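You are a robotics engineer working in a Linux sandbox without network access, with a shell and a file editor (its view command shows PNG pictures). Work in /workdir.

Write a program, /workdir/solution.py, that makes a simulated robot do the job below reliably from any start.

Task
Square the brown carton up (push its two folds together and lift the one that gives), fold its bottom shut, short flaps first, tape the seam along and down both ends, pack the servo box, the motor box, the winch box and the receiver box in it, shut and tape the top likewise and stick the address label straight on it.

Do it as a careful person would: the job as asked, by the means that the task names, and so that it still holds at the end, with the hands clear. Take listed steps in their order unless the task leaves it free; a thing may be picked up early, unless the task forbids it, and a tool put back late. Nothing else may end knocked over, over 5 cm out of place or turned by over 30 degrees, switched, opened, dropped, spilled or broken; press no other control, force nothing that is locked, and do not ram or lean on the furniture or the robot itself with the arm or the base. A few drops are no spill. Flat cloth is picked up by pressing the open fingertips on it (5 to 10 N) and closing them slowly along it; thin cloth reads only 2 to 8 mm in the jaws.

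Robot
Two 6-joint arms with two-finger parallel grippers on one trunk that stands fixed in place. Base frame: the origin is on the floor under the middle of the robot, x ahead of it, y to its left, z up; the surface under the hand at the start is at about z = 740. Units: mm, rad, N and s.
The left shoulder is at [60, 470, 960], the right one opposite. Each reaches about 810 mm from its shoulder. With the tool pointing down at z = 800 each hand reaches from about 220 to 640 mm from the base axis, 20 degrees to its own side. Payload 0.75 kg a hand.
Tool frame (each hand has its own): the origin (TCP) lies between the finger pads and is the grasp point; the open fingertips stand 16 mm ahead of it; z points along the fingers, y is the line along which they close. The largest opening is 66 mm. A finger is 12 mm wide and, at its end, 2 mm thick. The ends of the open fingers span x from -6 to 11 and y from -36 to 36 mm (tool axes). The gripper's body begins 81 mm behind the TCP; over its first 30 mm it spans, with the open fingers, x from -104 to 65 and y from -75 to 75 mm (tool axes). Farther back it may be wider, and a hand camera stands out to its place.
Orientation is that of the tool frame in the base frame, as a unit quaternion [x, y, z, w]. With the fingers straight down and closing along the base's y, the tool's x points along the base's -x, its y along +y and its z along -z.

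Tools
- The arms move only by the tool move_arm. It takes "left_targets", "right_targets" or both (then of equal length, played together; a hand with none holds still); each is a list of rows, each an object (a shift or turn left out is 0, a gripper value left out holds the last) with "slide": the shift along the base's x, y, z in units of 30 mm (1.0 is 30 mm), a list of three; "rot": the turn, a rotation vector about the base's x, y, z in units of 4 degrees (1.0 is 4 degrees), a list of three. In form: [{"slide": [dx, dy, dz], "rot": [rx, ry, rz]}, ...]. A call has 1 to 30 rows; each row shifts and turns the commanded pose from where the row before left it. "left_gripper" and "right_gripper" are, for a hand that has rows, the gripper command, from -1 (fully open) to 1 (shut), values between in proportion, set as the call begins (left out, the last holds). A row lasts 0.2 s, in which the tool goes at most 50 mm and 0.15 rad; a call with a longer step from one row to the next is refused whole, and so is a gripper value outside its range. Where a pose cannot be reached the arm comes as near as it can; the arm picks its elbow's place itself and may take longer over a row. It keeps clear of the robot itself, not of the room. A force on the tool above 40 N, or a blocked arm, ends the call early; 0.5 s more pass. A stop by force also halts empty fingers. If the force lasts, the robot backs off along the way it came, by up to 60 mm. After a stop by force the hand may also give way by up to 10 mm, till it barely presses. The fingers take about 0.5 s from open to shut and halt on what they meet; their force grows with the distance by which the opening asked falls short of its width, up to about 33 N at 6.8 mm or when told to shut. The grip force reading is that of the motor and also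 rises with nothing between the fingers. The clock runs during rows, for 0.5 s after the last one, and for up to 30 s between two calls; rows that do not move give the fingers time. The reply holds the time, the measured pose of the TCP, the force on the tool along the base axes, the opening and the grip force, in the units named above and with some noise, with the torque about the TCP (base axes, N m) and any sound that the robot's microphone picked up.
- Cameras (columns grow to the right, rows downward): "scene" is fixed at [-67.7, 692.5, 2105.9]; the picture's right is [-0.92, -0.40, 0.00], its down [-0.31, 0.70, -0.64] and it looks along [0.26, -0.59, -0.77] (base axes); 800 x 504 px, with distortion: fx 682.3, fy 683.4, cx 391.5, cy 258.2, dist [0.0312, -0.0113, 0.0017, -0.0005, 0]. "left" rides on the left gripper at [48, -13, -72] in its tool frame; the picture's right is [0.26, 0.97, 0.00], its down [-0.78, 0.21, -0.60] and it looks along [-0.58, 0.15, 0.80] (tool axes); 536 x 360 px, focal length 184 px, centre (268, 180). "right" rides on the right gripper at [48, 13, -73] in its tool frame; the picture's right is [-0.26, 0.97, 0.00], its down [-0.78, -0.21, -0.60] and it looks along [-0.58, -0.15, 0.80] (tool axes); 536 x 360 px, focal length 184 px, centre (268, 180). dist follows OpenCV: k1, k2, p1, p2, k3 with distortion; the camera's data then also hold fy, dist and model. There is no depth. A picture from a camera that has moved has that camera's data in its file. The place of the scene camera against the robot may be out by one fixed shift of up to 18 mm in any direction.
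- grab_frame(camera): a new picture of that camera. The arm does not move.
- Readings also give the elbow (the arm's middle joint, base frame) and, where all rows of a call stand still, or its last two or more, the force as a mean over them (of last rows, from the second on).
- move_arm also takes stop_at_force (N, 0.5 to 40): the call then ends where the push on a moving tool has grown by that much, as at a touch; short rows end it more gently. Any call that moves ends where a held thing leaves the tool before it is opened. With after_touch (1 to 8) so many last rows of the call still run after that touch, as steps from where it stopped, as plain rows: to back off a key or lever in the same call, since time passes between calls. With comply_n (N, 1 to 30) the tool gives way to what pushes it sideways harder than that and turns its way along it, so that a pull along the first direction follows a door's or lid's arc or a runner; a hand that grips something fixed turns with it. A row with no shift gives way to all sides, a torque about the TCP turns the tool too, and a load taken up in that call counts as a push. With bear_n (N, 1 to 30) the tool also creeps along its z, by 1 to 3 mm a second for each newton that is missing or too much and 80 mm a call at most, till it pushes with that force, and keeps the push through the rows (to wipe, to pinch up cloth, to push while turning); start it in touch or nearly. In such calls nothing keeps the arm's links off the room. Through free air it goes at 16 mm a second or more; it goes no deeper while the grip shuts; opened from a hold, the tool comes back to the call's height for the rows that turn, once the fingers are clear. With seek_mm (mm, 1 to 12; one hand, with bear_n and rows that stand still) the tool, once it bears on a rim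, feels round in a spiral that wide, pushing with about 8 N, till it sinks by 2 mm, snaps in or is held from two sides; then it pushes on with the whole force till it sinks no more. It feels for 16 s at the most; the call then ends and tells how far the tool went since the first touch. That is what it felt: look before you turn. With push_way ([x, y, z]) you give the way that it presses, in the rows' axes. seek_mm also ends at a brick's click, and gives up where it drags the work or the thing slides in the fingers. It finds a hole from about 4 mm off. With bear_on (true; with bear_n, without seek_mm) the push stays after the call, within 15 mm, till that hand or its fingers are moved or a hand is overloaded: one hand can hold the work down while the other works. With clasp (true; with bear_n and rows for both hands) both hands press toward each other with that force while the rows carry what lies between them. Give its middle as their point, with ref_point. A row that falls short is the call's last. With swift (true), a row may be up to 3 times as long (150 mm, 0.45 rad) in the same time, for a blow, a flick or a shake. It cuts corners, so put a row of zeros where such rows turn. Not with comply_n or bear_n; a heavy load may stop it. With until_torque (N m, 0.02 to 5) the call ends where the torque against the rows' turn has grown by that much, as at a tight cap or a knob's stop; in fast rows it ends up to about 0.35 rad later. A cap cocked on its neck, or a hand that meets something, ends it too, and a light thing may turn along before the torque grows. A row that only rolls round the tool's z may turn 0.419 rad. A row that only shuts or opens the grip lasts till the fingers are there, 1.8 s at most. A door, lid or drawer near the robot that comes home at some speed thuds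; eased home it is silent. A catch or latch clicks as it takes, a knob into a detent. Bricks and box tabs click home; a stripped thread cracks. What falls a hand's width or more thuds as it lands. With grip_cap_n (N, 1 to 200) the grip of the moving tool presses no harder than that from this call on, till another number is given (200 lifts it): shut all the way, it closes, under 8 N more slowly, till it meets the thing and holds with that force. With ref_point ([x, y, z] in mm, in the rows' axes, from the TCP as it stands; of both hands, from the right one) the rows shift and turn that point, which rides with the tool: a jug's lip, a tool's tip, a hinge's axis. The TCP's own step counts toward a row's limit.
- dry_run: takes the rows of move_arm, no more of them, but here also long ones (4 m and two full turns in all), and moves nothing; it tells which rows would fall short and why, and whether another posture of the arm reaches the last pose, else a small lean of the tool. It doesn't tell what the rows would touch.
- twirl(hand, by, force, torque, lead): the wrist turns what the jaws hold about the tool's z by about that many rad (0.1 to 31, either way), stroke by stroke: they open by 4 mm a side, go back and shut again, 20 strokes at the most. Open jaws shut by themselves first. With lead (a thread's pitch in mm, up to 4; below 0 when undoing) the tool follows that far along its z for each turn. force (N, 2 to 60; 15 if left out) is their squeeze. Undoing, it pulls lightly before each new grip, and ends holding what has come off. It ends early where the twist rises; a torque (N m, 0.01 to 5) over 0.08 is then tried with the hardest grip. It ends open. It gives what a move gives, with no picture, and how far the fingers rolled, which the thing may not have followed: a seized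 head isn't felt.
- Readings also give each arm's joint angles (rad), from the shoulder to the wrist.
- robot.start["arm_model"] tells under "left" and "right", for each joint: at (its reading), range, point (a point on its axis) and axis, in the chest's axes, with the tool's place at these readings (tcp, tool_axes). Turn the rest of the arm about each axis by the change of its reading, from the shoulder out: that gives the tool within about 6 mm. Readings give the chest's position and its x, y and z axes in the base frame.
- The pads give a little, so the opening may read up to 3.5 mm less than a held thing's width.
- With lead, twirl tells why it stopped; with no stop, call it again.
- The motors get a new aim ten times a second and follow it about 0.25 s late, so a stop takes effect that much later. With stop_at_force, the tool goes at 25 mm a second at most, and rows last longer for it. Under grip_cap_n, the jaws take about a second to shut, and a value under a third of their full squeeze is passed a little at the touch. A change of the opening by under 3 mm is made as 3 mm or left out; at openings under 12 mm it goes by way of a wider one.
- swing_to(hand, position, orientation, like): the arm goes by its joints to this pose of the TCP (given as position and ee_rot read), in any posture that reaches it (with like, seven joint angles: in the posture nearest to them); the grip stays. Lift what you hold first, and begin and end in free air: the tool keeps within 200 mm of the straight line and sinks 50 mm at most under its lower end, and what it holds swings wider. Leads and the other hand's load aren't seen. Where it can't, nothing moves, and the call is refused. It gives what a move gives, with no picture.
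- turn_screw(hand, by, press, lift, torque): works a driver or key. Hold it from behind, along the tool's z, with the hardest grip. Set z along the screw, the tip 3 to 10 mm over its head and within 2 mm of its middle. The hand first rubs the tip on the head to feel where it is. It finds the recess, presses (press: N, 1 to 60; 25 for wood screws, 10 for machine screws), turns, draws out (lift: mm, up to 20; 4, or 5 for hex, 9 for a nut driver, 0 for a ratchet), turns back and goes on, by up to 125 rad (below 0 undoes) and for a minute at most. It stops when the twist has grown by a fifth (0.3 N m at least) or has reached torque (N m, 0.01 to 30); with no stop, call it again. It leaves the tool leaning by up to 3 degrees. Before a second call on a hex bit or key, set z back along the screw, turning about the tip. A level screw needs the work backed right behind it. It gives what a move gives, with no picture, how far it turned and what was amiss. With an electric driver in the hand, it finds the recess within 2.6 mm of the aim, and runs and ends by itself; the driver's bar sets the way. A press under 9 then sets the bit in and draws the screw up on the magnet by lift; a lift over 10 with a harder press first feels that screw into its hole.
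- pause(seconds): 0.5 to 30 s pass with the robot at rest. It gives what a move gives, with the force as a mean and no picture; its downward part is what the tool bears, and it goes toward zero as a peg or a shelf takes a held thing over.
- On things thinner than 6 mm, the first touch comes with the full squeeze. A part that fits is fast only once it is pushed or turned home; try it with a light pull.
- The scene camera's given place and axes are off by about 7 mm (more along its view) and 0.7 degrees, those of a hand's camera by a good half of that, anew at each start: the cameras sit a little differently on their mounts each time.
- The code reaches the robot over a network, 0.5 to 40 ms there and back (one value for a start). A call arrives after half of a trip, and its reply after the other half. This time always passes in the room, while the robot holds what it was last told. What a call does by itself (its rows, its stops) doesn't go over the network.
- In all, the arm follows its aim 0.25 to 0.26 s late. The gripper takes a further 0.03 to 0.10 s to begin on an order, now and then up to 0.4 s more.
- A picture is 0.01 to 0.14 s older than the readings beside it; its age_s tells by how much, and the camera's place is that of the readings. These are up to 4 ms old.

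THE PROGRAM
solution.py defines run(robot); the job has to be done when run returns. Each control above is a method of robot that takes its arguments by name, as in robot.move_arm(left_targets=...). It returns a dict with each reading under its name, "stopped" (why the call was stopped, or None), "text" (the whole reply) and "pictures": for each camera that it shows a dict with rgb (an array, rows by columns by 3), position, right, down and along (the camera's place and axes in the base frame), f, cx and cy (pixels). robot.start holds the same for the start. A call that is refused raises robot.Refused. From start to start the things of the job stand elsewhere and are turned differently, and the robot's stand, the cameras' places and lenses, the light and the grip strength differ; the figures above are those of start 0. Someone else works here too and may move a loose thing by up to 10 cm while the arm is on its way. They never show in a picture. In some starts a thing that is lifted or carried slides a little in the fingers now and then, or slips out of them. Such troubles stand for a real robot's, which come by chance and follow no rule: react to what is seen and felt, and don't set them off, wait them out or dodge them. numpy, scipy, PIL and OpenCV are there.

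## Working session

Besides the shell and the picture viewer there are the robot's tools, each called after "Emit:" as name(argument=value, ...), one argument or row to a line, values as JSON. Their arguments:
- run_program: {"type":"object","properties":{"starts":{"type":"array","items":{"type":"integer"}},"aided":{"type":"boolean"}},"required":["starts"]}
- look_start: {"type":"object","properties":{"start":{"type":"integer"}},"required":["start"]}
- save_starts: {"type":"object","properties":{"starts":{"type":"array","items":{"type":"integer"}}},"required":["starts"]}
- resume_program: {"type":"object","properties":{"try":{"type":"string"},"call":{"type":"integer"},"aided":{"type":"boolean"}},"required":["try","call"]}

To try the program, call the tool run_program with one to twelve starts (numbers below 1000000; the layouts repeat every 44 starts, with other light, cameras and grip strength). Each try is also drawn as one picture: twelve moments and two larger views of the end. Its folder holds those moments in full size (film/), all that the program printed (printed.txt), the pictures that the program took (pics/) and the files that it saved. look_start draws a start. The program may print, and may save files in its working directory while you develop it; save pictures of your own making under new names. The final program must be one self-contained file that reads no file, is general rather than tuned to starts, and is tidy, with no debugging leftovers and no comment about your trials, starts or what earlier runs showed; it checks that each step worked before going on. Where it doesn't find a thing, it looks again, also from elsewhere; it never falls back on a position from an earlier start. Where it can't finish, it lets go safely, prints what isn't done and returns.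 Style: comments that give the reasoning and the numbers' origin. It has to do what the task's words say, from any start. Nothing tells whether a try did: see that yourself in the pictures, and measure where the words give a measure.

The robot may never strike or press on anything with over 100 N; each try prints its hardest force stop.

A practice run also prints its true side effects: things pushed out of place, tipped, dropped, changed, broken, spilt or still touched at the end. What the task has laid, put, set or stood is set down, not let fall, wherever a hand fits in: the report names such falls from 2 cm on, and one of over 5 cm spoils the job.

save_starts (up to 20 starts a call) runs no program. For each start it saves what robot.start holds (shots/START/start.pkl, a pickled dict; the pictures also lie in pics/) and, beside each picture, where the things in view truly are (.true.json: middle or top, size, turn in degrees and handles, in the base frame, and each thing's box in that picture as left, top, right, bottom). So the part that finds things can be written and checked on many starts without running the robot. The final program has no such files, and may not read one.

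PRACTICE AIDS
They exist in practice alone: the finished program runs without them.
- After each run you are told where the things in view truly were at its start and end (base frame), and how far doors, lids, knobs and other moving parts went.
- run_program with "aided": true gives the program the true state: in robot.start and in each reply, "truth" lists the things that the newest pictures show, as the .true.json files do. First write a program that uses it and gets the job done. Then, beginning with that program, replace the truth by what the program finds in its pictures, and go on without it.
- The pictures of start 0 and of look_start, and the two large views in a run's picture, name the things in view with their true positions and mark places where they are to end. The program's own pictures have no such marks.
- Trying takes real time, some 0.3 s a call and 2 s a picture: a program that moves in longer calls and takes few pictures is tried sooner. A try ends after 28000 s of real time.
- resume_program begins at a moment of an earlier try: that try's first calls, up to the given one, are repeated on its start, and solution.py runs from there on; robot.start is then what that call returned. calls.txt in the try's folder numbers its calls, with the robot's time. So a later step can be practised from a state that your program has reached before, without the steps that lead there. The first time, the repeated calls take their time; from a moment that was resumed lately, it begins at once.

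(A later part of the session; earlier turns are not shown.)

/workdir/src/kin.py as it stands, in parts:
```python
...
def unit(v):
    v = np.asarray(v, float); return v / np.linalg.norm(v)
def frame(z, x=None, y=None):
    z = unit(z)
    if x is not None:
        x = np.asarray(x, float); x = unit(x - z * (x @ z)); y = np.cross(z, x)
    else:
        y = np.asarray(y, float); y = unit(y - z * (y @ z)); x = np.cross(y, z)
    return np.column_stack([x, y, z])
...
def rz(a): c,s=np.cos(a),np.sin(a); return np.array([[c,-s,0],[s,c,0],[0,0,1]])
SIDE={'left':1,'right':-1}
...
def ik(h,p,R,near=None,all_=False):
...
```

```bash
cd /workdir; cat > src/dev.py <<'E'
import sys, time, pickle, os
import numpy as np, cv2
from kin import *
np.set_printoptions(precision=1, suppress=True, linewidth=160)
def camR(h):
    s=SIDE[h]
    return Rot.from_matrix(np.column_stack([[0.26*s,0.97,0],[-0.78,0.21*s,-0.6],[-0.58,0.15*s,0.8]])).as_matrix()
def camP(h): return np.array([48,-13*SIDE[h],-72.])
class D:
    def __init__(s, robot):
        s.rb=robot; s.r=robot.start; s.n=0
        s.cmd={h:s.pose(h) for h in SIDE}
    def pose(s,h): return np.array(s.r[h+'_position']), Rot.from_quat(s.r[h+'_ee_rot']).as_matrix()
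    def q(s,h): return np.array(s.r[h+'_joint angles'])[[0,1,3,4,5,6]]
    def say(s,h,tag=''):
        p,R=s.pose(h); pc,Rc=s.cmd[h]
        print(f"[{s.n}] t={s.r['time_s']} {tag} {h} p={p} err={p-pc} {np.degrees(Rot.from_matrix(R@Rc.T).as_rotvec())} F={s.r[h+'_wrist_force']} w={s.r[h+'_gripper_width']} {s.r['stopped'] or ''}", flush=True)
        for l in s.r['text'].split('\n'):
            if not l.startswith(('left','right','chest','time_s')): print('   >>',l)
    def move(s, left=None, right=None, step=30, astep=0.11, lg=None, rg=None, hold=0, tag='', **kw):
        """left/right: list of (p,R) waypoints"""
        paths={h:w for h,w in (('left',left),('right',right)) if w is not None}
        K=max(len(w) for w in paths.values())
        rows={h:[] for h in paths}
        cur=dict(s.cmd)
        for k in range(K):
            seg={}
            for h,w in paths.items():
                p,R=w[min(k,len(w)-1)]; p0,R0=cur[h]
                p=p0 if p is None else np.array(p,float); R=R0 if R is None else R
                seg[h]=(p-p0,Rot.from_matrix(R@R0.T).as_rotvec()); cur[h]=(p,R)
            n=int(max(1,*[np.ceil(max(np.linalg.norm(d)/step,np.linalg.norm(w)/astep)) for d,w in seg.values()]))
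            for h,(d,w) in seg.items(): rows[h]+=[{'slide':[float(x) for x in d/n/30],'rot':[float(x) for x in np.degrees(w)/n/4]}]*n
        for h in rows: rows[h]+=[{}]*0+[{'slide':[0,0,0]}]*hold
        N=len(next(iter(rows.values())))
        for i in range(0,N,30):
            a={h+'_targets':r[i:i+30] for h,r in rows.items()}
            if lg is not None: a['left_gripper']=lg
            if rg is not None: a['right_gripper']=rg
            s.r=s.rb.move_arm(**a,**kw); s.n+=1
            if s.r['stopped']: break
        s.cmd=cur
        for h in paths: s.say(h,tag)
        if s.r['stopped']:
            for h in paths: s.cmd[h]=s.pose(h)
        return s.r
    def go(s,h,p=None,R=None,g=None,**kw):
        if g is not None: kw[h[0]+'g']=g
        return s.move(**{h:[(p,R)]},**kw)
    def swing(s,h,p,R,like=None):
        if like is None: like=ik(h,p,R,s.q(h))
        a=dict(hand=h,position=[float(x) for x in p],orientation=[float(x) for x in Rot.from_matrix(R).as_quat()])
        if like is not None: a['like']=[float(x) for x in np.insert(like,2,0)]
        s.r=s.rb.swing_to(**a); s.n+=1; s.cmd[h]=(np.array(p,float),R); s.say(h,'swing')
    def shot(s,c,name=None):
        r=s.rb.grab_frame(camera=c); s.n+=1
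        pic=r['pictures'][c]
        if name:
            cv2.imwrite(name+'.png',pic['rgb'][:,:,::-1]); pickle.dump((pic,r.get('truth'),{k:v for k,v in s.r.items() if k not in('pictures',)}),open(name+'.pkl','wb'))
        s.truth=r.get('truth'); s.last=r
        return pic
    def lookpose(s,h,cam,at,near=None):
        al=unit(np.array(at,float)-cam); best=None
        near=s.q(h) if near is None else near
        for a in np.radians(np.arange(0,360,10)):
            R=frame(al,x=[0.01,1,0.02])@rz(a)@camR(h).T; p=np.array(cam)-R@camP(h)
            q=ik(h,p,R,near)
            if q is None: continue
            c=np.abs(q-near).sum()
            if best is None or c<best[0]: best=(c,p,R,q)
        return best
    def look(s,h,cam,at,name=None):
        b=s.lookpose(h,cam,at)
        if b is None: print('cannot look',cam,at); return
        s.swing(h,b[1],b[2],b[3]); return s.shot(h,name)
DOWN=frame([0,0,-1],x=[-1,0,0])
E
cat > solution.py <<'E'
import sys; sys.path.insert(0,'/workdir/src')
from dev import *
def run(robot):
    d=D(robot)
    d.go('left',[300,300,1050],DOWN)
    d.look('right',[620,-218,1030],[830,-218,873],'leaf0')
    print({k:type(v) for k,v in d.last.items()}, d.last['text'])
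    d.look('right',[690,-310,990],[830,-310,900],'leaf1')
    d.look('right',[660,-310,900],[790,-310,810],'leaf2')
    d.look('right',[660,-150,990],[830,-150,900],'leaf3')
    d.go('right',[500,-400,1000])
    d.look('right',[520,-553,980],[520,-553,740],'gun0')
    d.look('right',[580,-540,930],[580,-540,740],'gun1')
    d.look('right',[500,-540,930],[500,-540,740],'gun2')
    d.look('right',[530,-400,900],[550,-540,770],'gun3')
    d.go('right',[500,-550,1000])
    d.look('right',[530,-700,900],[550,-540,770],'gun4')
    d.go('right',[500,-550,1000])
    d.shot('scene','sc')
    print(robot.dry_run(right_targets=[{'slide':[20,0,0]}])['text'])
E
```

```text
(no output)
```

Emit:
run_program(
  starts=[18],
  aided=true,
)

```text
start 18: the program ran to its end; ended at 22 s after 24 calls; force stops 0; side effects: none; picture: runs/004_start18/film.png
truly, at the start (base frame, mm): brown carton middle [495.0, -148.0, 742.0], turned -90.0 degrees; servo box middle [393.0, 157.0, 765.0], turned -90.0 degrees; brown carton inside top [450.0, -148.0, 828.0], turned -90.0 degrees; motor box middle [393.0, 57.0, 769.0], turned -90.0 degrees; winch box middle [487.0, 157.0, 767.0], turned -90.0 degrees; receiver box middle [487.0, 57.0, 761.0], turned -90.0 degrees; address label middle [619.0, 82.0, 815.0], turned -90.0 degrees; brown carton back bottom flap middle [401.0, -318.0, 752.0], turned to 0.0 degrees (shut 90.0, open 0.0); brown carton back wall middle [495.0, -318.0, 752.0], turned to 178.0 degrees (shut 90.0, open 0.0); brown carton front bottom flap middle [401.0, -148.0, 742.0], turned to 0.0 degrees (shut 90.0, open 0.0); brown carton left bottom flap middle [405.0, -113.0, 749.0], turned to 0.0 degrees (shut 90.0, open 0.0); brown carton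 back top flap middle [589.0, -318.0, 752.0], turned to 0.0 degrees (shut 90.0, open 0.0); brown carton left wall middle [495.0, -113.0, 749.0], turned to 2.0 degrees (shut 90.0, open 0.0); brown carton front top flap middle [589.0, -148.0, 742.0], turned to 0.0 degrees (shut 90.0, open 0.0); brown carton left top flap middle [585.0, -113.0, 749.0], turned to 0.0 degrees (shut 90.0, open 0.0); red tape gun middle [515.0, -553.0, 769.0], turned 10.0 degrees
truly, at the end (base frame, mm): servo box middle [393.0, 157.0, 765.0], turned -90.0 degrees; brown carton inside top [450.0, -148.0, 828.0], turned -90.0 degrees; motor box middle [393.0, 57.0, 769.0], turned -90.0 degrees; winch box middle [487.0, 157.0, 767.0], turned -90.0 degrees; receiver box middle [487.0, 57.0, 761.0], turned -90.0 degrees; address label middle [619.0, 82.0, 815.0], turned -90.0 degrees; red tape gun middle [515.0, -553.0, 769.0], turned 10.0 degrees; brown carton right wall middle [495.0, -353.0, 745.0], turned to 2.0 degrees (shut 90.0, open 0.0); brown carton right top flap middle [585.0, -353.0, 745.0], turned to -0.0 degrees (shut 90.0, open 0.0); brown carton right bottom flap middle [405.0, -353.0, 745.0], turned to -0.0 degrees (shut 90.0, open 0.0); brown carton back wall middle [495.0, -318.0, 752.0], turned to 178.0 degrees (shut 90.0, open 0.0); brown carton back top flap middle [589.0, -318.0, 752.0], turned to 0.0 degrees (shut 90.0, open 0.0); brown carton back bottom flap middle [401.0, -318.0, 752.0], turned to 0.0 degrees (shut 90.0, open 0.0); goods board middle [440.0, 107.0, 744.0], turned -90.0 degrees
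truly, parts that move: brown carton back bottom flap turns from 90 (shut) to 0 (open) degrees: 0 at the start, 0 to 0 on the way, 0 at the end; brown carton back wall turns from 90 (shut) to 0 (open) degrees: 178 at the start, 178 to 178 on the way, 178 at the end; brown carton front bottom flap turns from 90 (shut) to 0 (open) degrees: 0 at the start, 0 to 0 on the way, 0 at the end; brown carton left bottom flap turns from 90 (shut) to 0 (open) degrees: 0 at the start, 0 to 0 on the way, 0 at the end; brown carton back top flap turns from 90 (shut) to 0 (open) degrees: 0 at the start, 0 to 0 on the way, 0 at the end; brown carton left wall turns from 90 (shut) to 0 (open) degrees: 2 at the start, 2 to 2 on the way, 2 at the end; brown carton front top flap turns from 90 (shut) to 0 (open) degrees: 0 at the start, 0 to 0 on the way, 0 at the end; brown carton left top flap turns from 90 (shut) to 0 (open) degrees: 0 at the start, 0 to 0 on the way, 0 at the end
[1] t=1.9  left p=[ 299.2  298.6 1049.7] err=[-0.8 -1.4 -0.3] [0.  0.6 0.1] F=[8.1, -6.8, 4.6] w=66.0 
[2] t=3.7 swing right p=[ 684.6 -215.5  962.5] err=[ -4.1   0.2 -13.3] [-0.9  1.6  0.4] F=[-22.1, -5.2, -1.7] w=66.0 
{'stopped': <class 'NoneType'>, 'text': <class 'str'>, 'taken': <class 'str'>, 'truth': <class 'list'>, 'pictures': <class 'dict'>} taken
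[4] t=4.8 swing right p=[ 758.4 -306.6  927.1] err=[ -4.4   0.5 -14.5] [-0.6  1.7  0. ] F=[-22.8, -2.8, 0.3] w=66.0 
[6] t=5.8 swing right p=[ 729.7 -308.7  842.4] err=[-0.9 -1.  -6. ] [ 0.3  1.  -0.4] F=[7.4, 0.5, 2.4] w=66.0 
[8] t=6.9 swing right p=[ 733.9 -149.1  924.2] err=[ -2.7  -2.  -23.7] [-1.2  2.4  0.4] F=[-16.8, -6.5, 0.0] w=66.0 
[10] t=9.9  right p=[ 503.3 -398.7  984.9] err=[  3.3   1.3 -15.1] [ 0.2  1.7 -0.1] F=[10.2, 0.3, -1.8] w=66.0 
[11] t=11.9 swing right p=[ 518.5 -547.9  886.5] err=[-4.1  3.2 -6.1] [0.4 1.  0.5] F=[-10.0, 4.6, 1.0] w=66.0 
[13] t=12.9 swing right p=[ 575.2 -538.   836.2] err=[-7.4  0.1 -6.4] [0.2 1.3 0.4] F=[-10.8, 3.0, 2.9] w=66.0 
[15] t=13.9 swing right p=[ 500.2 -536.1  826.7] err=[ -2.    1.6 -15.9] [ 0.3  2.1 -0.2] F=[9.9, -2.8, -6.4] w=66.0 
[17] t=16.1 swing right p=[ 534.5 -463.5  832.6] err=[-5.2 -2.  -6. ] [ 0.5  0.9 -0.2] F=[-11.2, -2.2, 0.7] w=66.0 
[19] t=18.1  right p=[ 497.4 -547.6  978.4] err=[ -2.6   2.4 -21.6] [ 0.5  2.6 -0.1] F=[-1.8, 0.5, -7.3] w=66.0 
[20] t=20.5 swing right p=[ 537.4 -628.4  838.9] err=[-4.2  3.9 -6.9] [-0.3  1.1  0.6] F=[-9.8, 8.7, 4.7] w=66.0 
[22] t=22.2  right p=[ 502.3 -553.7  987.6] err=[  2.3  -3.7 -12.4] [0.7 1.2 0.1] F=[8.6, -6.8, -2.6] w=66.0 
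right hand would fall short: row 1 (row 1: the arm is stretched; short by 350.0 mm and 0.0 rad; no clear posture reaches the last pose from here)
```

```bash
cd /workdir; cat > mont.py <<'E'
import sys,cv2,numpy as np
# usage: mont.py out cols scale files...
out,cols,sc=sys.argv[1],int(sys.argv[2]),float(sys.argv[3])
ims=[]
for f in sys.argv[4:]:
    crop=None;rot=False
    if f.endswith('@r'): f=f[:-2];rot=True
    if ':' in f: f,c=f.split(':'); crop=[int(x) for x in c.split(',')]
    m=cv2.imread(f)
    if crop: m=m[crop[1]:crop[3],crop[0]:crop[2]]
    if rot: m=m[::-1,::-1]
    m=cv2.resize(m,None,fx=sc,fy=sc,interpolation=cv2.INTER_CUBIC if sc>1 else cv2.INTER_AREA)
    cv2.putText(m,f.split('/')[-1][:-4],(4,14),0,0.5,(0,255,255),1)
    ims.append(m)
H=max(m.shape[0] for m in ims);W=max(m.shape[1] for m in ims)
rows=(len(ims)+cols-1)//cols
O=np.zeros((rows*H,cols*W,3),np.uint8)
for i,m in enumerate(ims): O[(i//cols)*H:(i//cols)*H+m.shape[0],(i%cols)*W:(i%cols)*W+m.shape[1]]=m
cv2.imwrite(out,O)
E
R=runs/004_start18; python3 mont.py v/a.png 2 1.6 $R/leaf0.png@r $R/leaf1.png@r $R/leaf2.png@r $R/leaf3.png@r; python3 mont.py v/b.png 2 1.5 $R/gun{0,1,2,3,4}.png
```

```text
(no output)
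```

View /workdir/v/a.png

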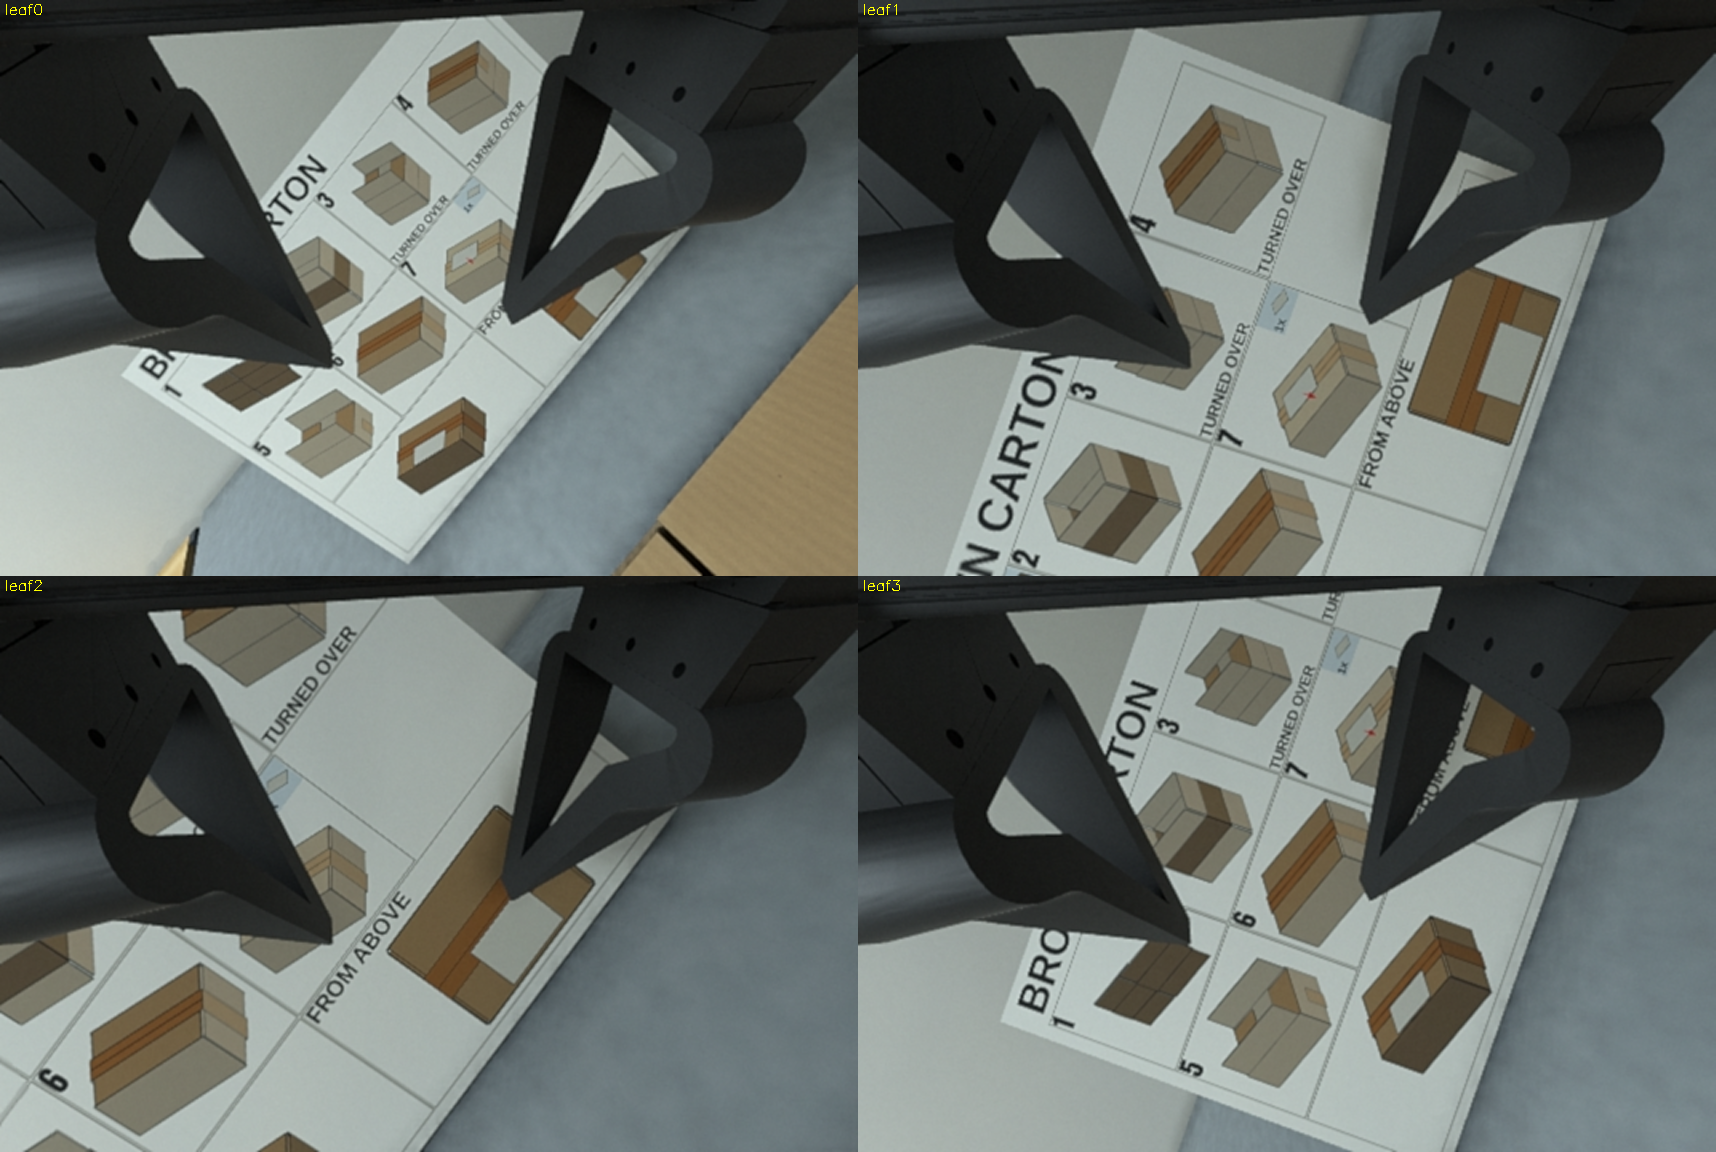

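View /workdir/v/b.png

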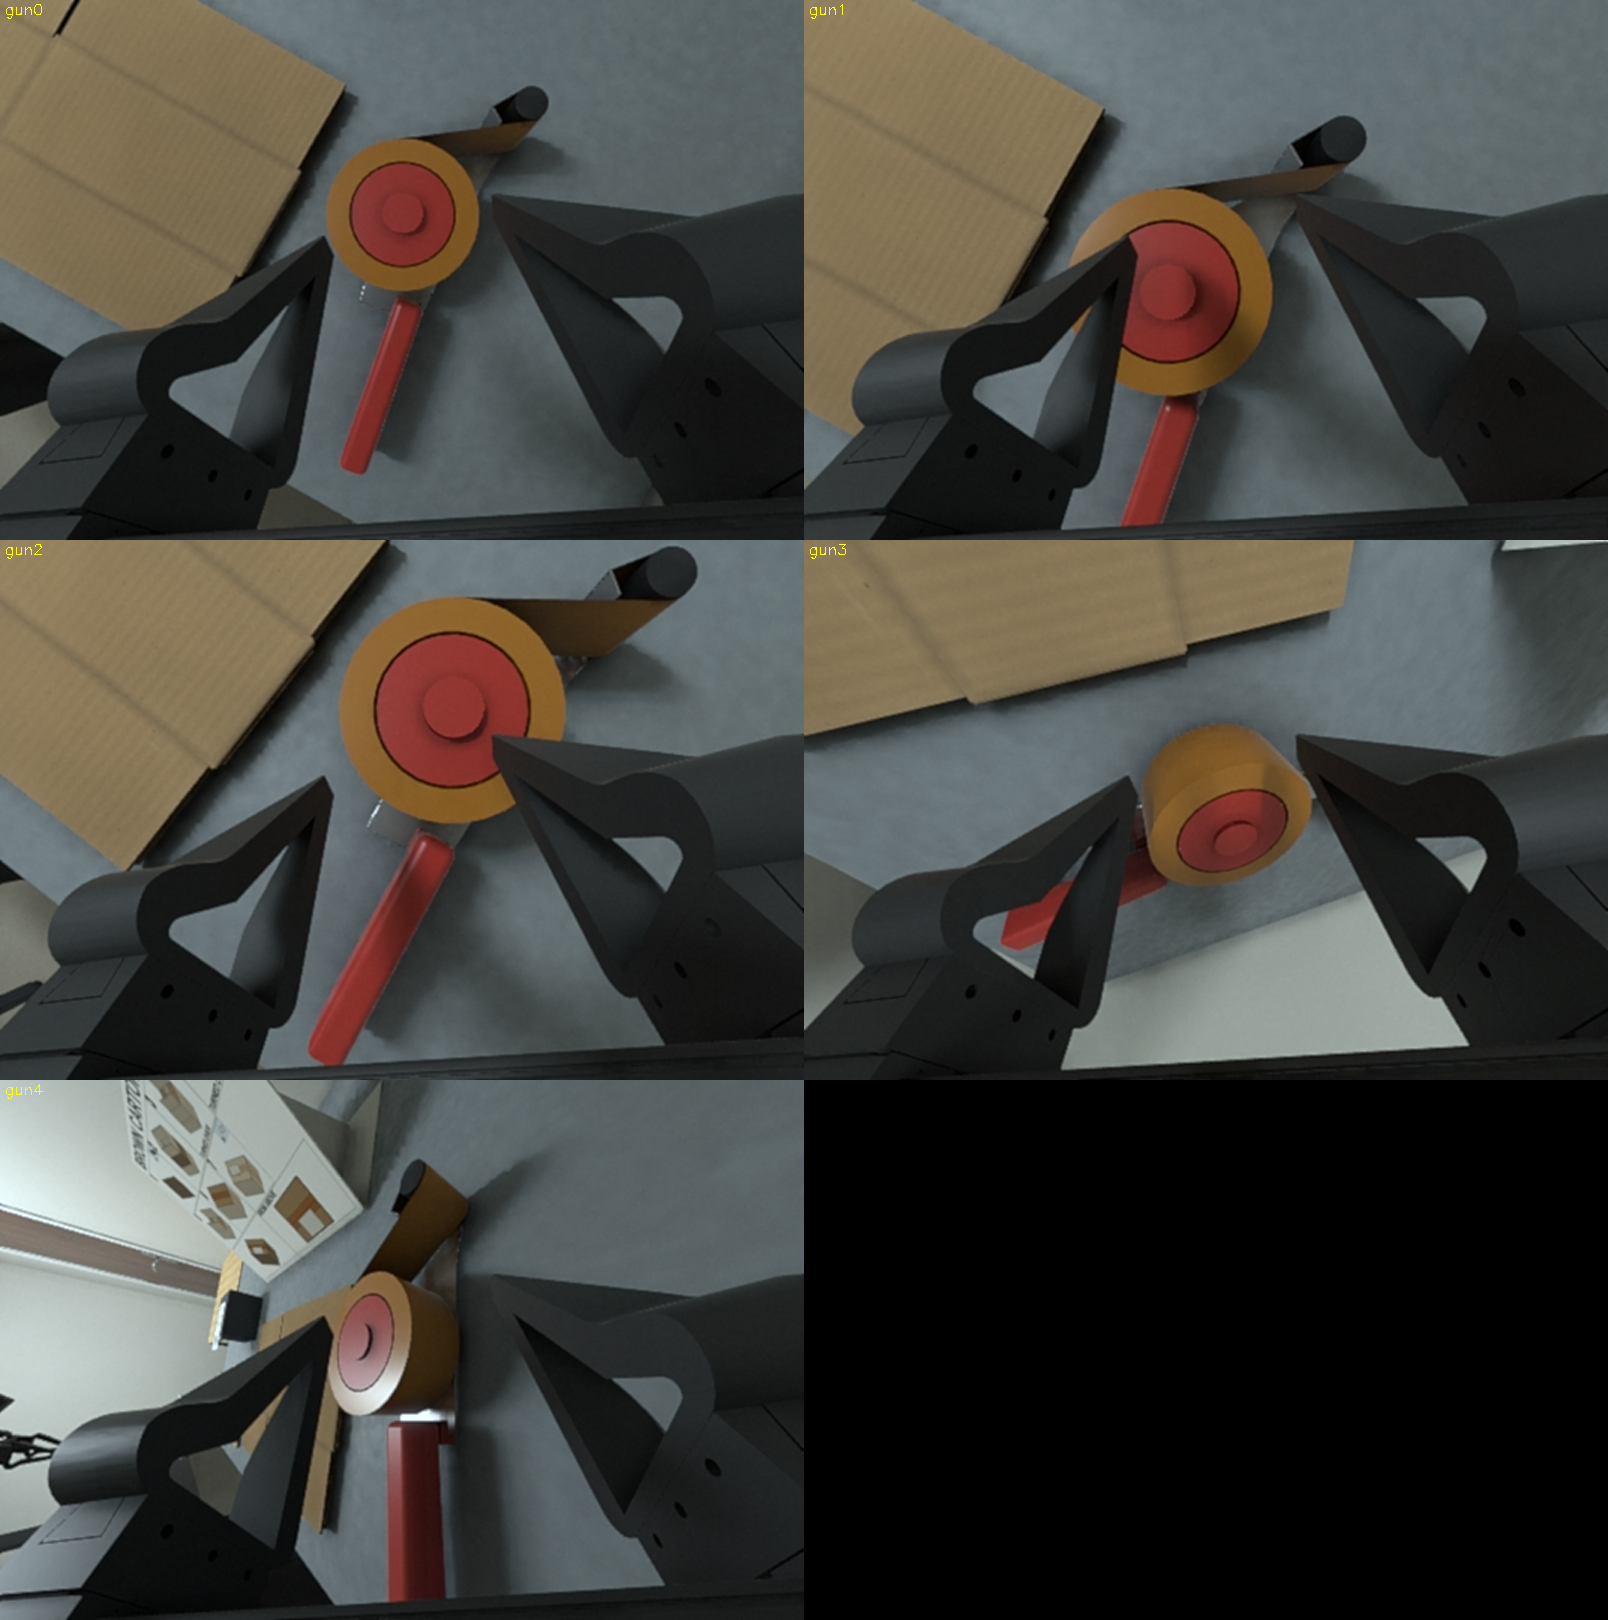

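```bash
cd /workdir; cat > src/vis0.py <<'E'
import numpy as np, cv2, pickle
def proj(pic,P):
    P=np.asarray(P,float)
    d=P-pic['position']; z=d@pic['along']; z=np.where(z>1,z,np.nan); x=d@pic['right']/z; y=d@pic['down']/z
    if 'dist' in pic:
        k1,k2,p1,p2,k3=pic['dist'][:5]; r2=x*x+y*y; g=1+k1*r2+k2*r2**2+k3*r2**3
        x,y=x*g+2*p1*x*y+p2*(r2+2*x*x),y*g+p1*(r2+2*y*y)+2*p2*x*y
    return np.stack([pic['cx']+pic['f']*x,pic['cy']+pic.get('fy',pic['f'])*y],-1)
def rect(pic,o,a,b,ar,br,res):
    A,B=np.meshgrid(np.arange(ar[0],ar[1],res),np.arange(br[0],br[1],res))
    uv=np.nan_to_num(proj(pic,np.array(o)+A[...,None]*np.array(a)+B[...,None]*np.array(b)),nan=-9).astype(np.float32)
    return cv2.remap(pic['rgb'],uv[...,0],uv[...,1],cv2.INTER_CUBIC)[:,:,::-1].copy()
def grid(m,ar,br,res,step=20):
    for v in range(int(np.ceil(ar[0]/step))*step,int(ar[1]),step):
        x=int((v-ar[0])/res); m[:,x]=m[:,x]*0.6+np.array([0,100,100]); cv2.putText(m,str(v),(x+1,10),0,0.35,(0,255,255),1)
    for v in range(int(np.ceil(br[0]/step))*step,int(br[1]),step):
        y=int((v-br[0])/res); m[y]=m[y]*0.6+np.array([0,100,100]); cv2.putText(m,str(v),(1,y-1),0,0.35,(0,255,255),1)
    return m
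def load(f): return pickle.load(open(f,'rb'))
E
python3 - <<'E'
import sys; sys.path.insert(0,'src')
from vis0 import *
R='runs/004_start18/'
a=np.radians(10); ex=np.array([np.cos(a),np.sin(a),0]); ey=np.array([np.sin(a),-np.cos(a),0])
ims=[]
for n,z in [('gun0',794),('gun2',794),('gun1',794),('gun0',742)]:
    pic=load(R+n+'.pkl')[0]
    ims.append(grid(rect(pic,[515,-553,z],ex,ey,(-170,170),(-85,85),0.4),(-170,170),(-85,85),0.4))
cv2.imwrite('v/a.png',np.vstack([np.hstack(ims[:2]),np.hstack(ims[2:])]))
ims=[]
for n in ['leaf1','leaf3']:
    pic=load(R+n+'.pkl')[0]
    up=np.array([np.sin(np.radians(27)),0,np.cos(np.radians(27))])
    ims.append(rect(pic,[810,-218,873],[0,-1,0],-up,(-220,220),(-160,160),0.5))
cv2.imwrite('v/b.png',np.hstack(ims))
E
```

```text
(no output)
```

View /workdir/v/a.png

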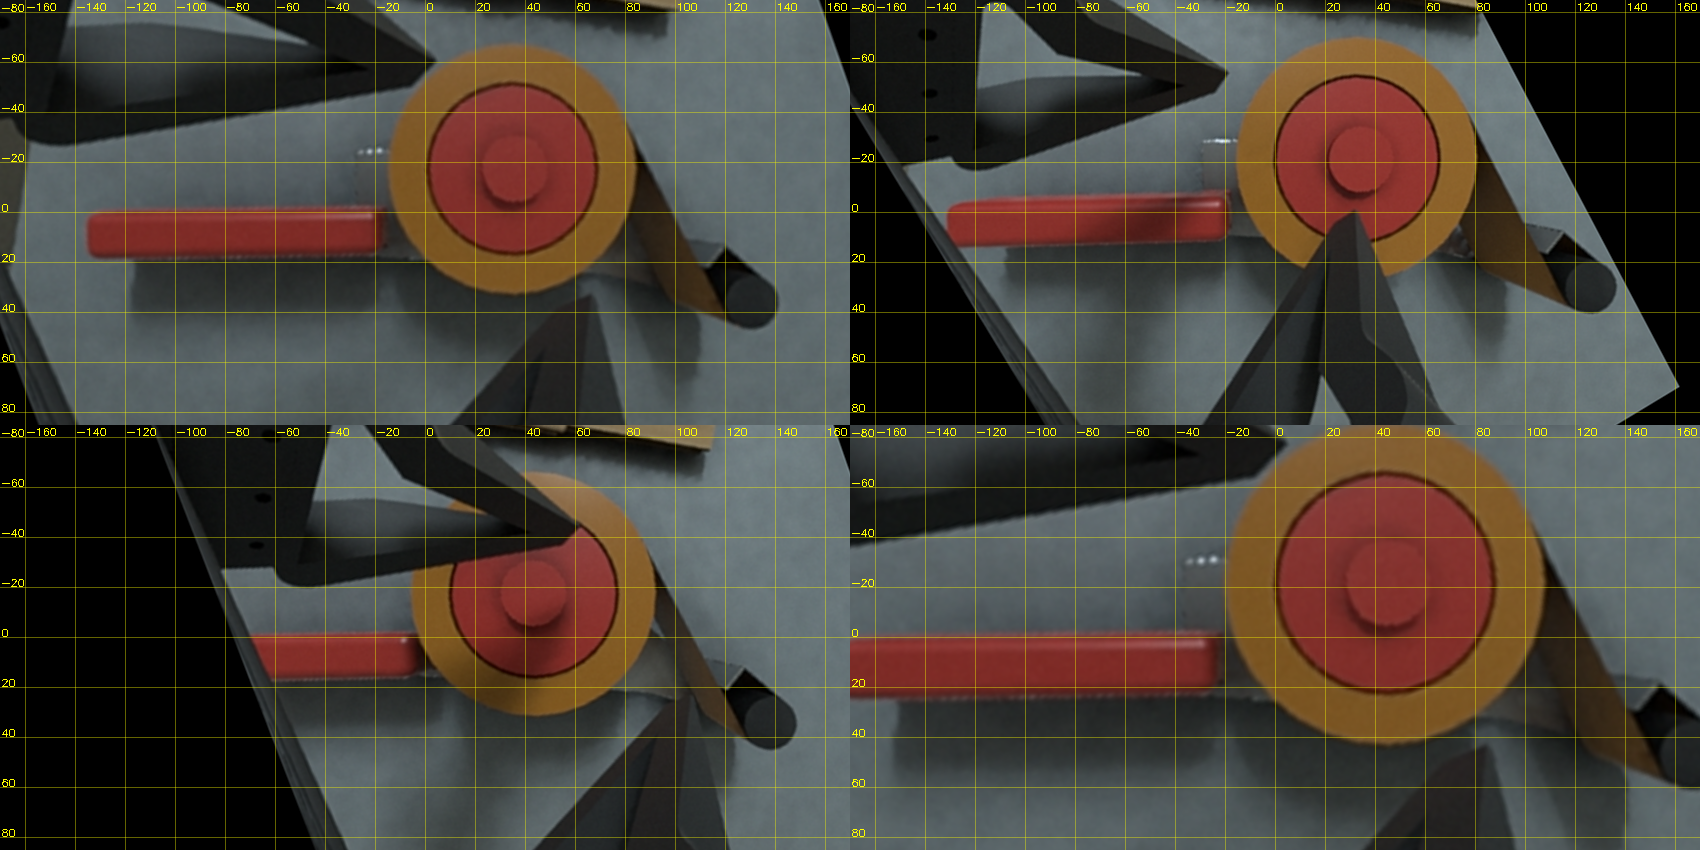

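View /workdir/v/b.png

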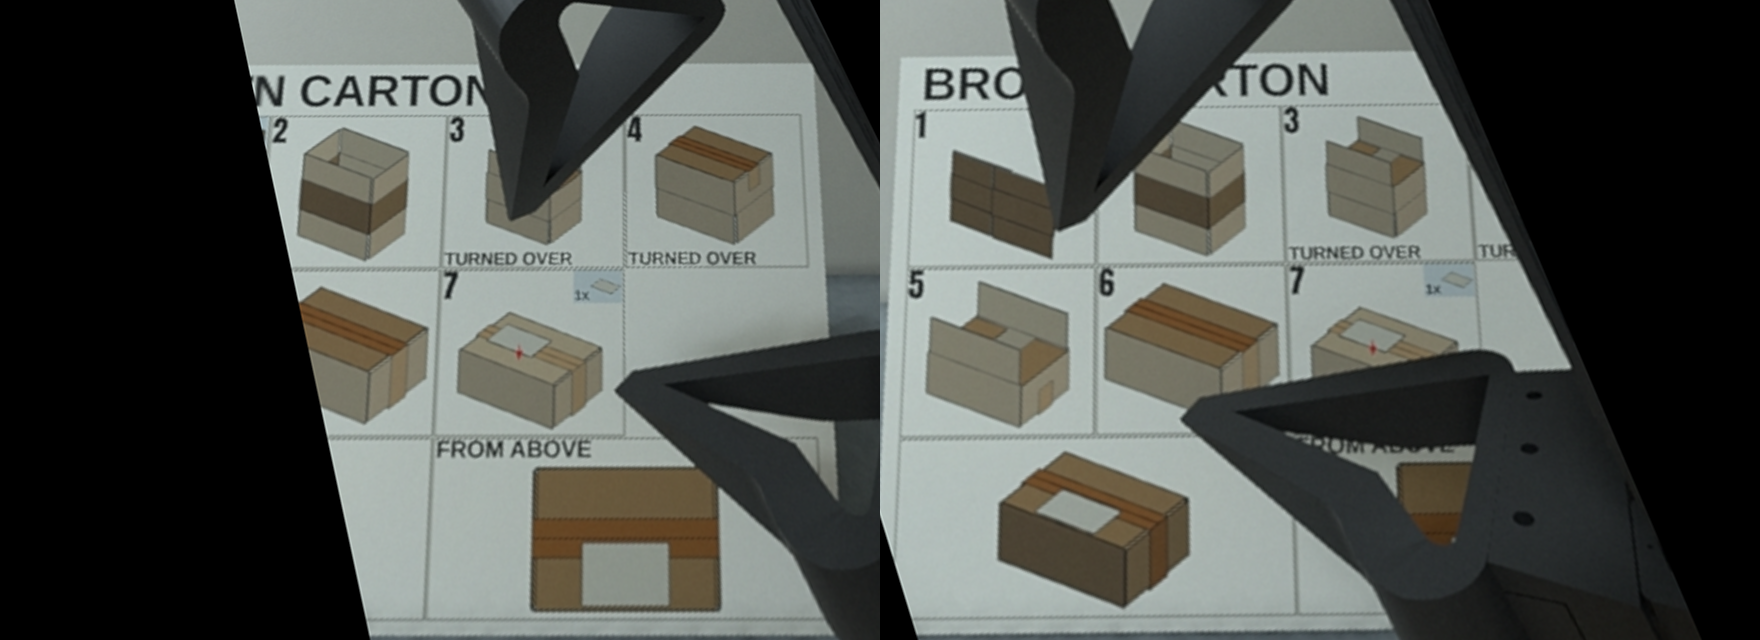

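```bash
cd /workdir
cat > solution.py <<'E'
import sys; sys.path.insert(0,'/workdir/src')
from dev import *
def run(robot):
    d=D(robot)
    d.go('left',[300,350,1050],DOWN)
    d.go('right',[330,-20,960],DOWN)
    d.look('left',[330,230,1050],[330,-20,1040],'g0')
    d.go('right',None,rz(np.pi/2)@DOWN); d.shot('left','g1')
    d.go('right',None,None,g=1,hold=4); d.shot('left','g2'); d.shot('right','g2r')
    d.go('right',None,DOWN);d.go('right',None,rz(-np.pi/2)@DOWN); d.shot('left','g3')
    d.go('left',[300,350,1050])
    d.go('right',[400,-400,1000],DOWN,g=-1)
    # grab gun
    a=np.radians(10); ex=np.array([np.cos(a),np.sin(a),0])
    R=rz(a)@DOWN
    H=np.array([426,-586,769.])+ex*35
    d.go('right',H+[0,0,100],R); d.shot('right','h0')
    d.go('right',H+[0,0,5],R,step=15); d.shot('right','h1')
    d.go('right',None,None,g=1,hold=5); d.shot('right','h2')
    d.go('right',H+[0,0,200],R,step=20); d.shot('right','h3')
    print([t for t in d.truth if 'gun' in t['name']])
E
```

```text
(no output)
```

Emit:
run_program(
  starts=[18],
  aided=true,
)

```text
start 18: the program ran to its end; ended at 34 s after 22 calls; force stops 0; side effects: post gun is still touched; picture: runs/005_start18/film.png
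truly, at the start (base frame, mm): brown carton middle [495.0, -148.0, 742.0], turned -90.0 degrees; servo box middle [393.0, 157.0, 765.0], turned -90.0 degrees; brown carton inside top [450.0, -148.0, 828.0], turned -90.0 degrees; motor box middle [393.0, 57.0, 769.0], turned -90.0 degrees; winch box middle [487.0, 157.0, 767.0], turned -90.0 degrees; receiver box middle [487.0, 57.0, 761.0], turned -90.0 degrees; address label middle [619.0, 82.0, 815.0], turned -90.0 degrees; brown carton back bottom flap middle [401.0, -318.0, 752.0], turned to 0.0 degrees (shut 90.0, open 0.0); brown carton back wall middle [495.0, -318.0, 752.0], turned to 178.0 degrees (shut 90.0, open 0.0); brown carton front bottom flap middle [401.0, -148.0, 742.0], turned to 0.0 degrees (shut 90.0, open 0.0); brown carton left bottom flap middle [405.0, -113.0, 749.0], turned to 0.0 degrees (shut 90.0, open 0.0); brown carton back top flap middle [589.0, -318.0, 752.0], turned to 0.0 degrees (shut 90.0, open 0.0); brown carton left wall middle [495.0, -113.0, 749.0], turned to 2.0 degrees (shut 90.0, open 0.0); brown carton front top flap middle [589.0, -148.0, 742.0], turned to 0.0 degrees (shut 90.0, open 0.0); brown carton left top flap middle [585.0, -113.0, 749.0], turned to 0.0 degrees (shut 90.0, open 0.0); red tape gun middle [515.0, -553.0, 769.0], turned 10.0 degrees
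truly, at the end (base frame, mm): brown carton middle [495.0, -148.0, 742.0], turned -90.0 degrees; servo box middle [393.0, 157.0, 765.0], turned -90.0 degrees; brown carton inside top [450.0, -148.0, 828.0], turned -90.0 degrees; motor box middle [393.0, 57.0, 769.0], turned -90.0 degrees; winch box middle [487.0, 157.0, 767.0], turned -90.0 degrees; receiver box middle [487.0, 57.0, 761.0], turned -90.0 degrees; address label middle [619.0, 82.0, 815.0], turned -90.0 degrees; red tape gun middle [495.0, -552.0, 897.0], turned 14.0 degrees; brown carton right wall middle [495.0, -353.0, 745.0], turned to 2.0 degrees (shut 90.0, open 0.0); brown carton right bottom flap middle [405.0, -353.0, 745.0], turned to -0.0 degrees (shut 90.0, open 0.0); brown carton back wall middle [495.0, -318.0, 752.0], turned to 178.0 degrees (shut 90.0, open 0.0); brown carton back bottom flap middle [401.0, -318.0, 752.0], turned to 0.0 degrees (shut 90.0, open 0.0); brown carton back top flap middle [589.0, -318.0, 752.0], turned to 0.0 degrees (shut 90.0, open 0.0); goods board middle [440.0, 107.0, 744.0], turned -90.0 degrees
truly, parts that move: brown carton back bottom flap turns from 90 (shut) to 0 (open) degrees: 0 at the start, 0 to 0 on the way, 0 at the end; brown carton back wall turns from 90 (shut) to 0 (open) degrees: 178 at the start, 178 to 178 on the way, 178 at the end; brown carton front bottom flap turns from 90 (shut) to 0 (open) degrees: 0 at the start, 0 to 0 on the way, 0 at the end; brown carton left bottom flap turns from 90 (shut) to 0 (open) degrees: 0 at the start, 0 to 0 on the way, 0 at the end; brown carton back top flap turns from 90 (shut) to 0 (open) degrees: 0 at the start, 0 to 0 on the way, 0 at the end; brown carton left wall turns from 90 (shut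) to 0 (open) degrees: 2 at the start, 2 to 2 on the way, 2 at the end; brown carton front top flap turns from 90 (shut) to 0 (open) degrees: 0 at the start, 0 to 0 on the way, 0 at the end; brown carton left top flap turns from 90 (shut) to 0 (open) degrees: 0 at the start, 0 to 0 on the way, 0 at the end
[1] t=2.5  left p=[ 300.7  349.7 1049.7] err=[ 0.7 -0.3 -0.3] [0.  0.7 0.1] F=[8.6, -5.8, 4.7] w=66.0 
[2] t=5.0  right p=[331.2 -22.3 958.7] err=[ 1.2 -2.3 -1.3] [-0.2 -0.3 -0.1] F=[-9.3, -14.8, -3.7] w=66.0 
[3] t=7.1 swing left p=[ 324.2  144.7 1038. ] err=[-3.5  2.  -6.3] [ 1.2  0.8 -0.2] F=[-9.0, 4.4, -1.4] w=66.0 
[5] t=10.6  right p=[329.7 -20.9 960.1] err=[-0.3 -0.9  0.1] [ 0.1  1.1 -0.2] F=[-5.9, -8.5, -1.3] w=66.0 
[7] t=12.6  right p=[329.9 -20.8 960.4] err=[-0.1 -0.8  0.4] [ 0.1  1.2 -0.2] F=[-10.7, -15.6, -3.9] w=0.0 
[10] t=16.1  right p=[331.8 -21.  957.1] err=[ 1.8 -1.  -2.9] [-0.5 -0.3  0.2] F=[-5.1, -8.8, -3.9] w=0.0 
[11] t=19.6  right p=[330.6 -21.6 960.2] err=[ 0.6 -1.6  0.2] [-2.1 -0.2  0.3] F=[-3.2, -5.9, 0.0] w=0.0 
[13] t=21.6  left p=[ 303.2  348.4 1043.5] err=[ 3.2 -1.6 -6.5] [0.2 1.6 0. ] F=[10.7, -0.3, -0.5] w=66.0 
[14] t=25.1  right p=[ 402.5 -396.7  994.4] err=[ 2.5  3.3 -5.6] [ 0.1  0.5 -0.3] F=[7.0, 2.6, -1.3] w=66.0 
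[15] t=27.2  right p=[ 455.4 -576.8  871.4] err=[-5.1  3.1  2.4] [ 1.1  0.3 -0.1] F=[-9.9, 3.4, 0.5] w=66.0 
[17] t=29.1  right p=[ 461.2 -578.9  780.5] err=[0.7 1.  6.5] [ 1.  -0.6 -0.1] F=[3.7, -0.5, 2.5] w=66.0 
[19] t=31.1  right p=[ 460.9 -579.2  779.3] err=[0.4 0.7 5.3] [ 1.  -0.7 -0. ] F=[-3.1, 1.3, 3.3] w=21.9 
[21] t=33.6  right p=[ 458.  -578.6  949.7] err=[ -2.5   1.3 -19.3] [1.7 2.6 0.1] F=[-0.8, -0.1, -10.8] w=21.6 
[{'name': 'red tape gun', 'centre': [495.0, -552.0, 897.0], 'size': [307.0, 125.0, 58.0], 'yaw': 14.0, 'tilt': 44, 'foot_top_z': [766.0, 1029.0], 'handles': [[433.0, -585.0, 961.0]]}]
```

```bash
cd /workdir; python3 - <<'E'
import sys; sys.path.insert(0,'src')
from vis0 import *
R='runs/005_start18/'
ims=[]
for n in ['g0','g1','g2','g3']:
    pic=load(R+n+'.pkl')[0]
    ims.append(grid(rect(pic,[330,-21,960],[1,0,0],[0,0,-1],(-130,130),(-260,50),0.62),(-130,130),(-260,50),0.62))
cv2.imwrite('v/a.png',np.hstack(ims))
E
R=runs/005_start18; python3 mont.py v/b.png 3 1 $R/g2r.png $R/h{0,1,2,3}.png $R/film/11*
```

```text
(no output)
```

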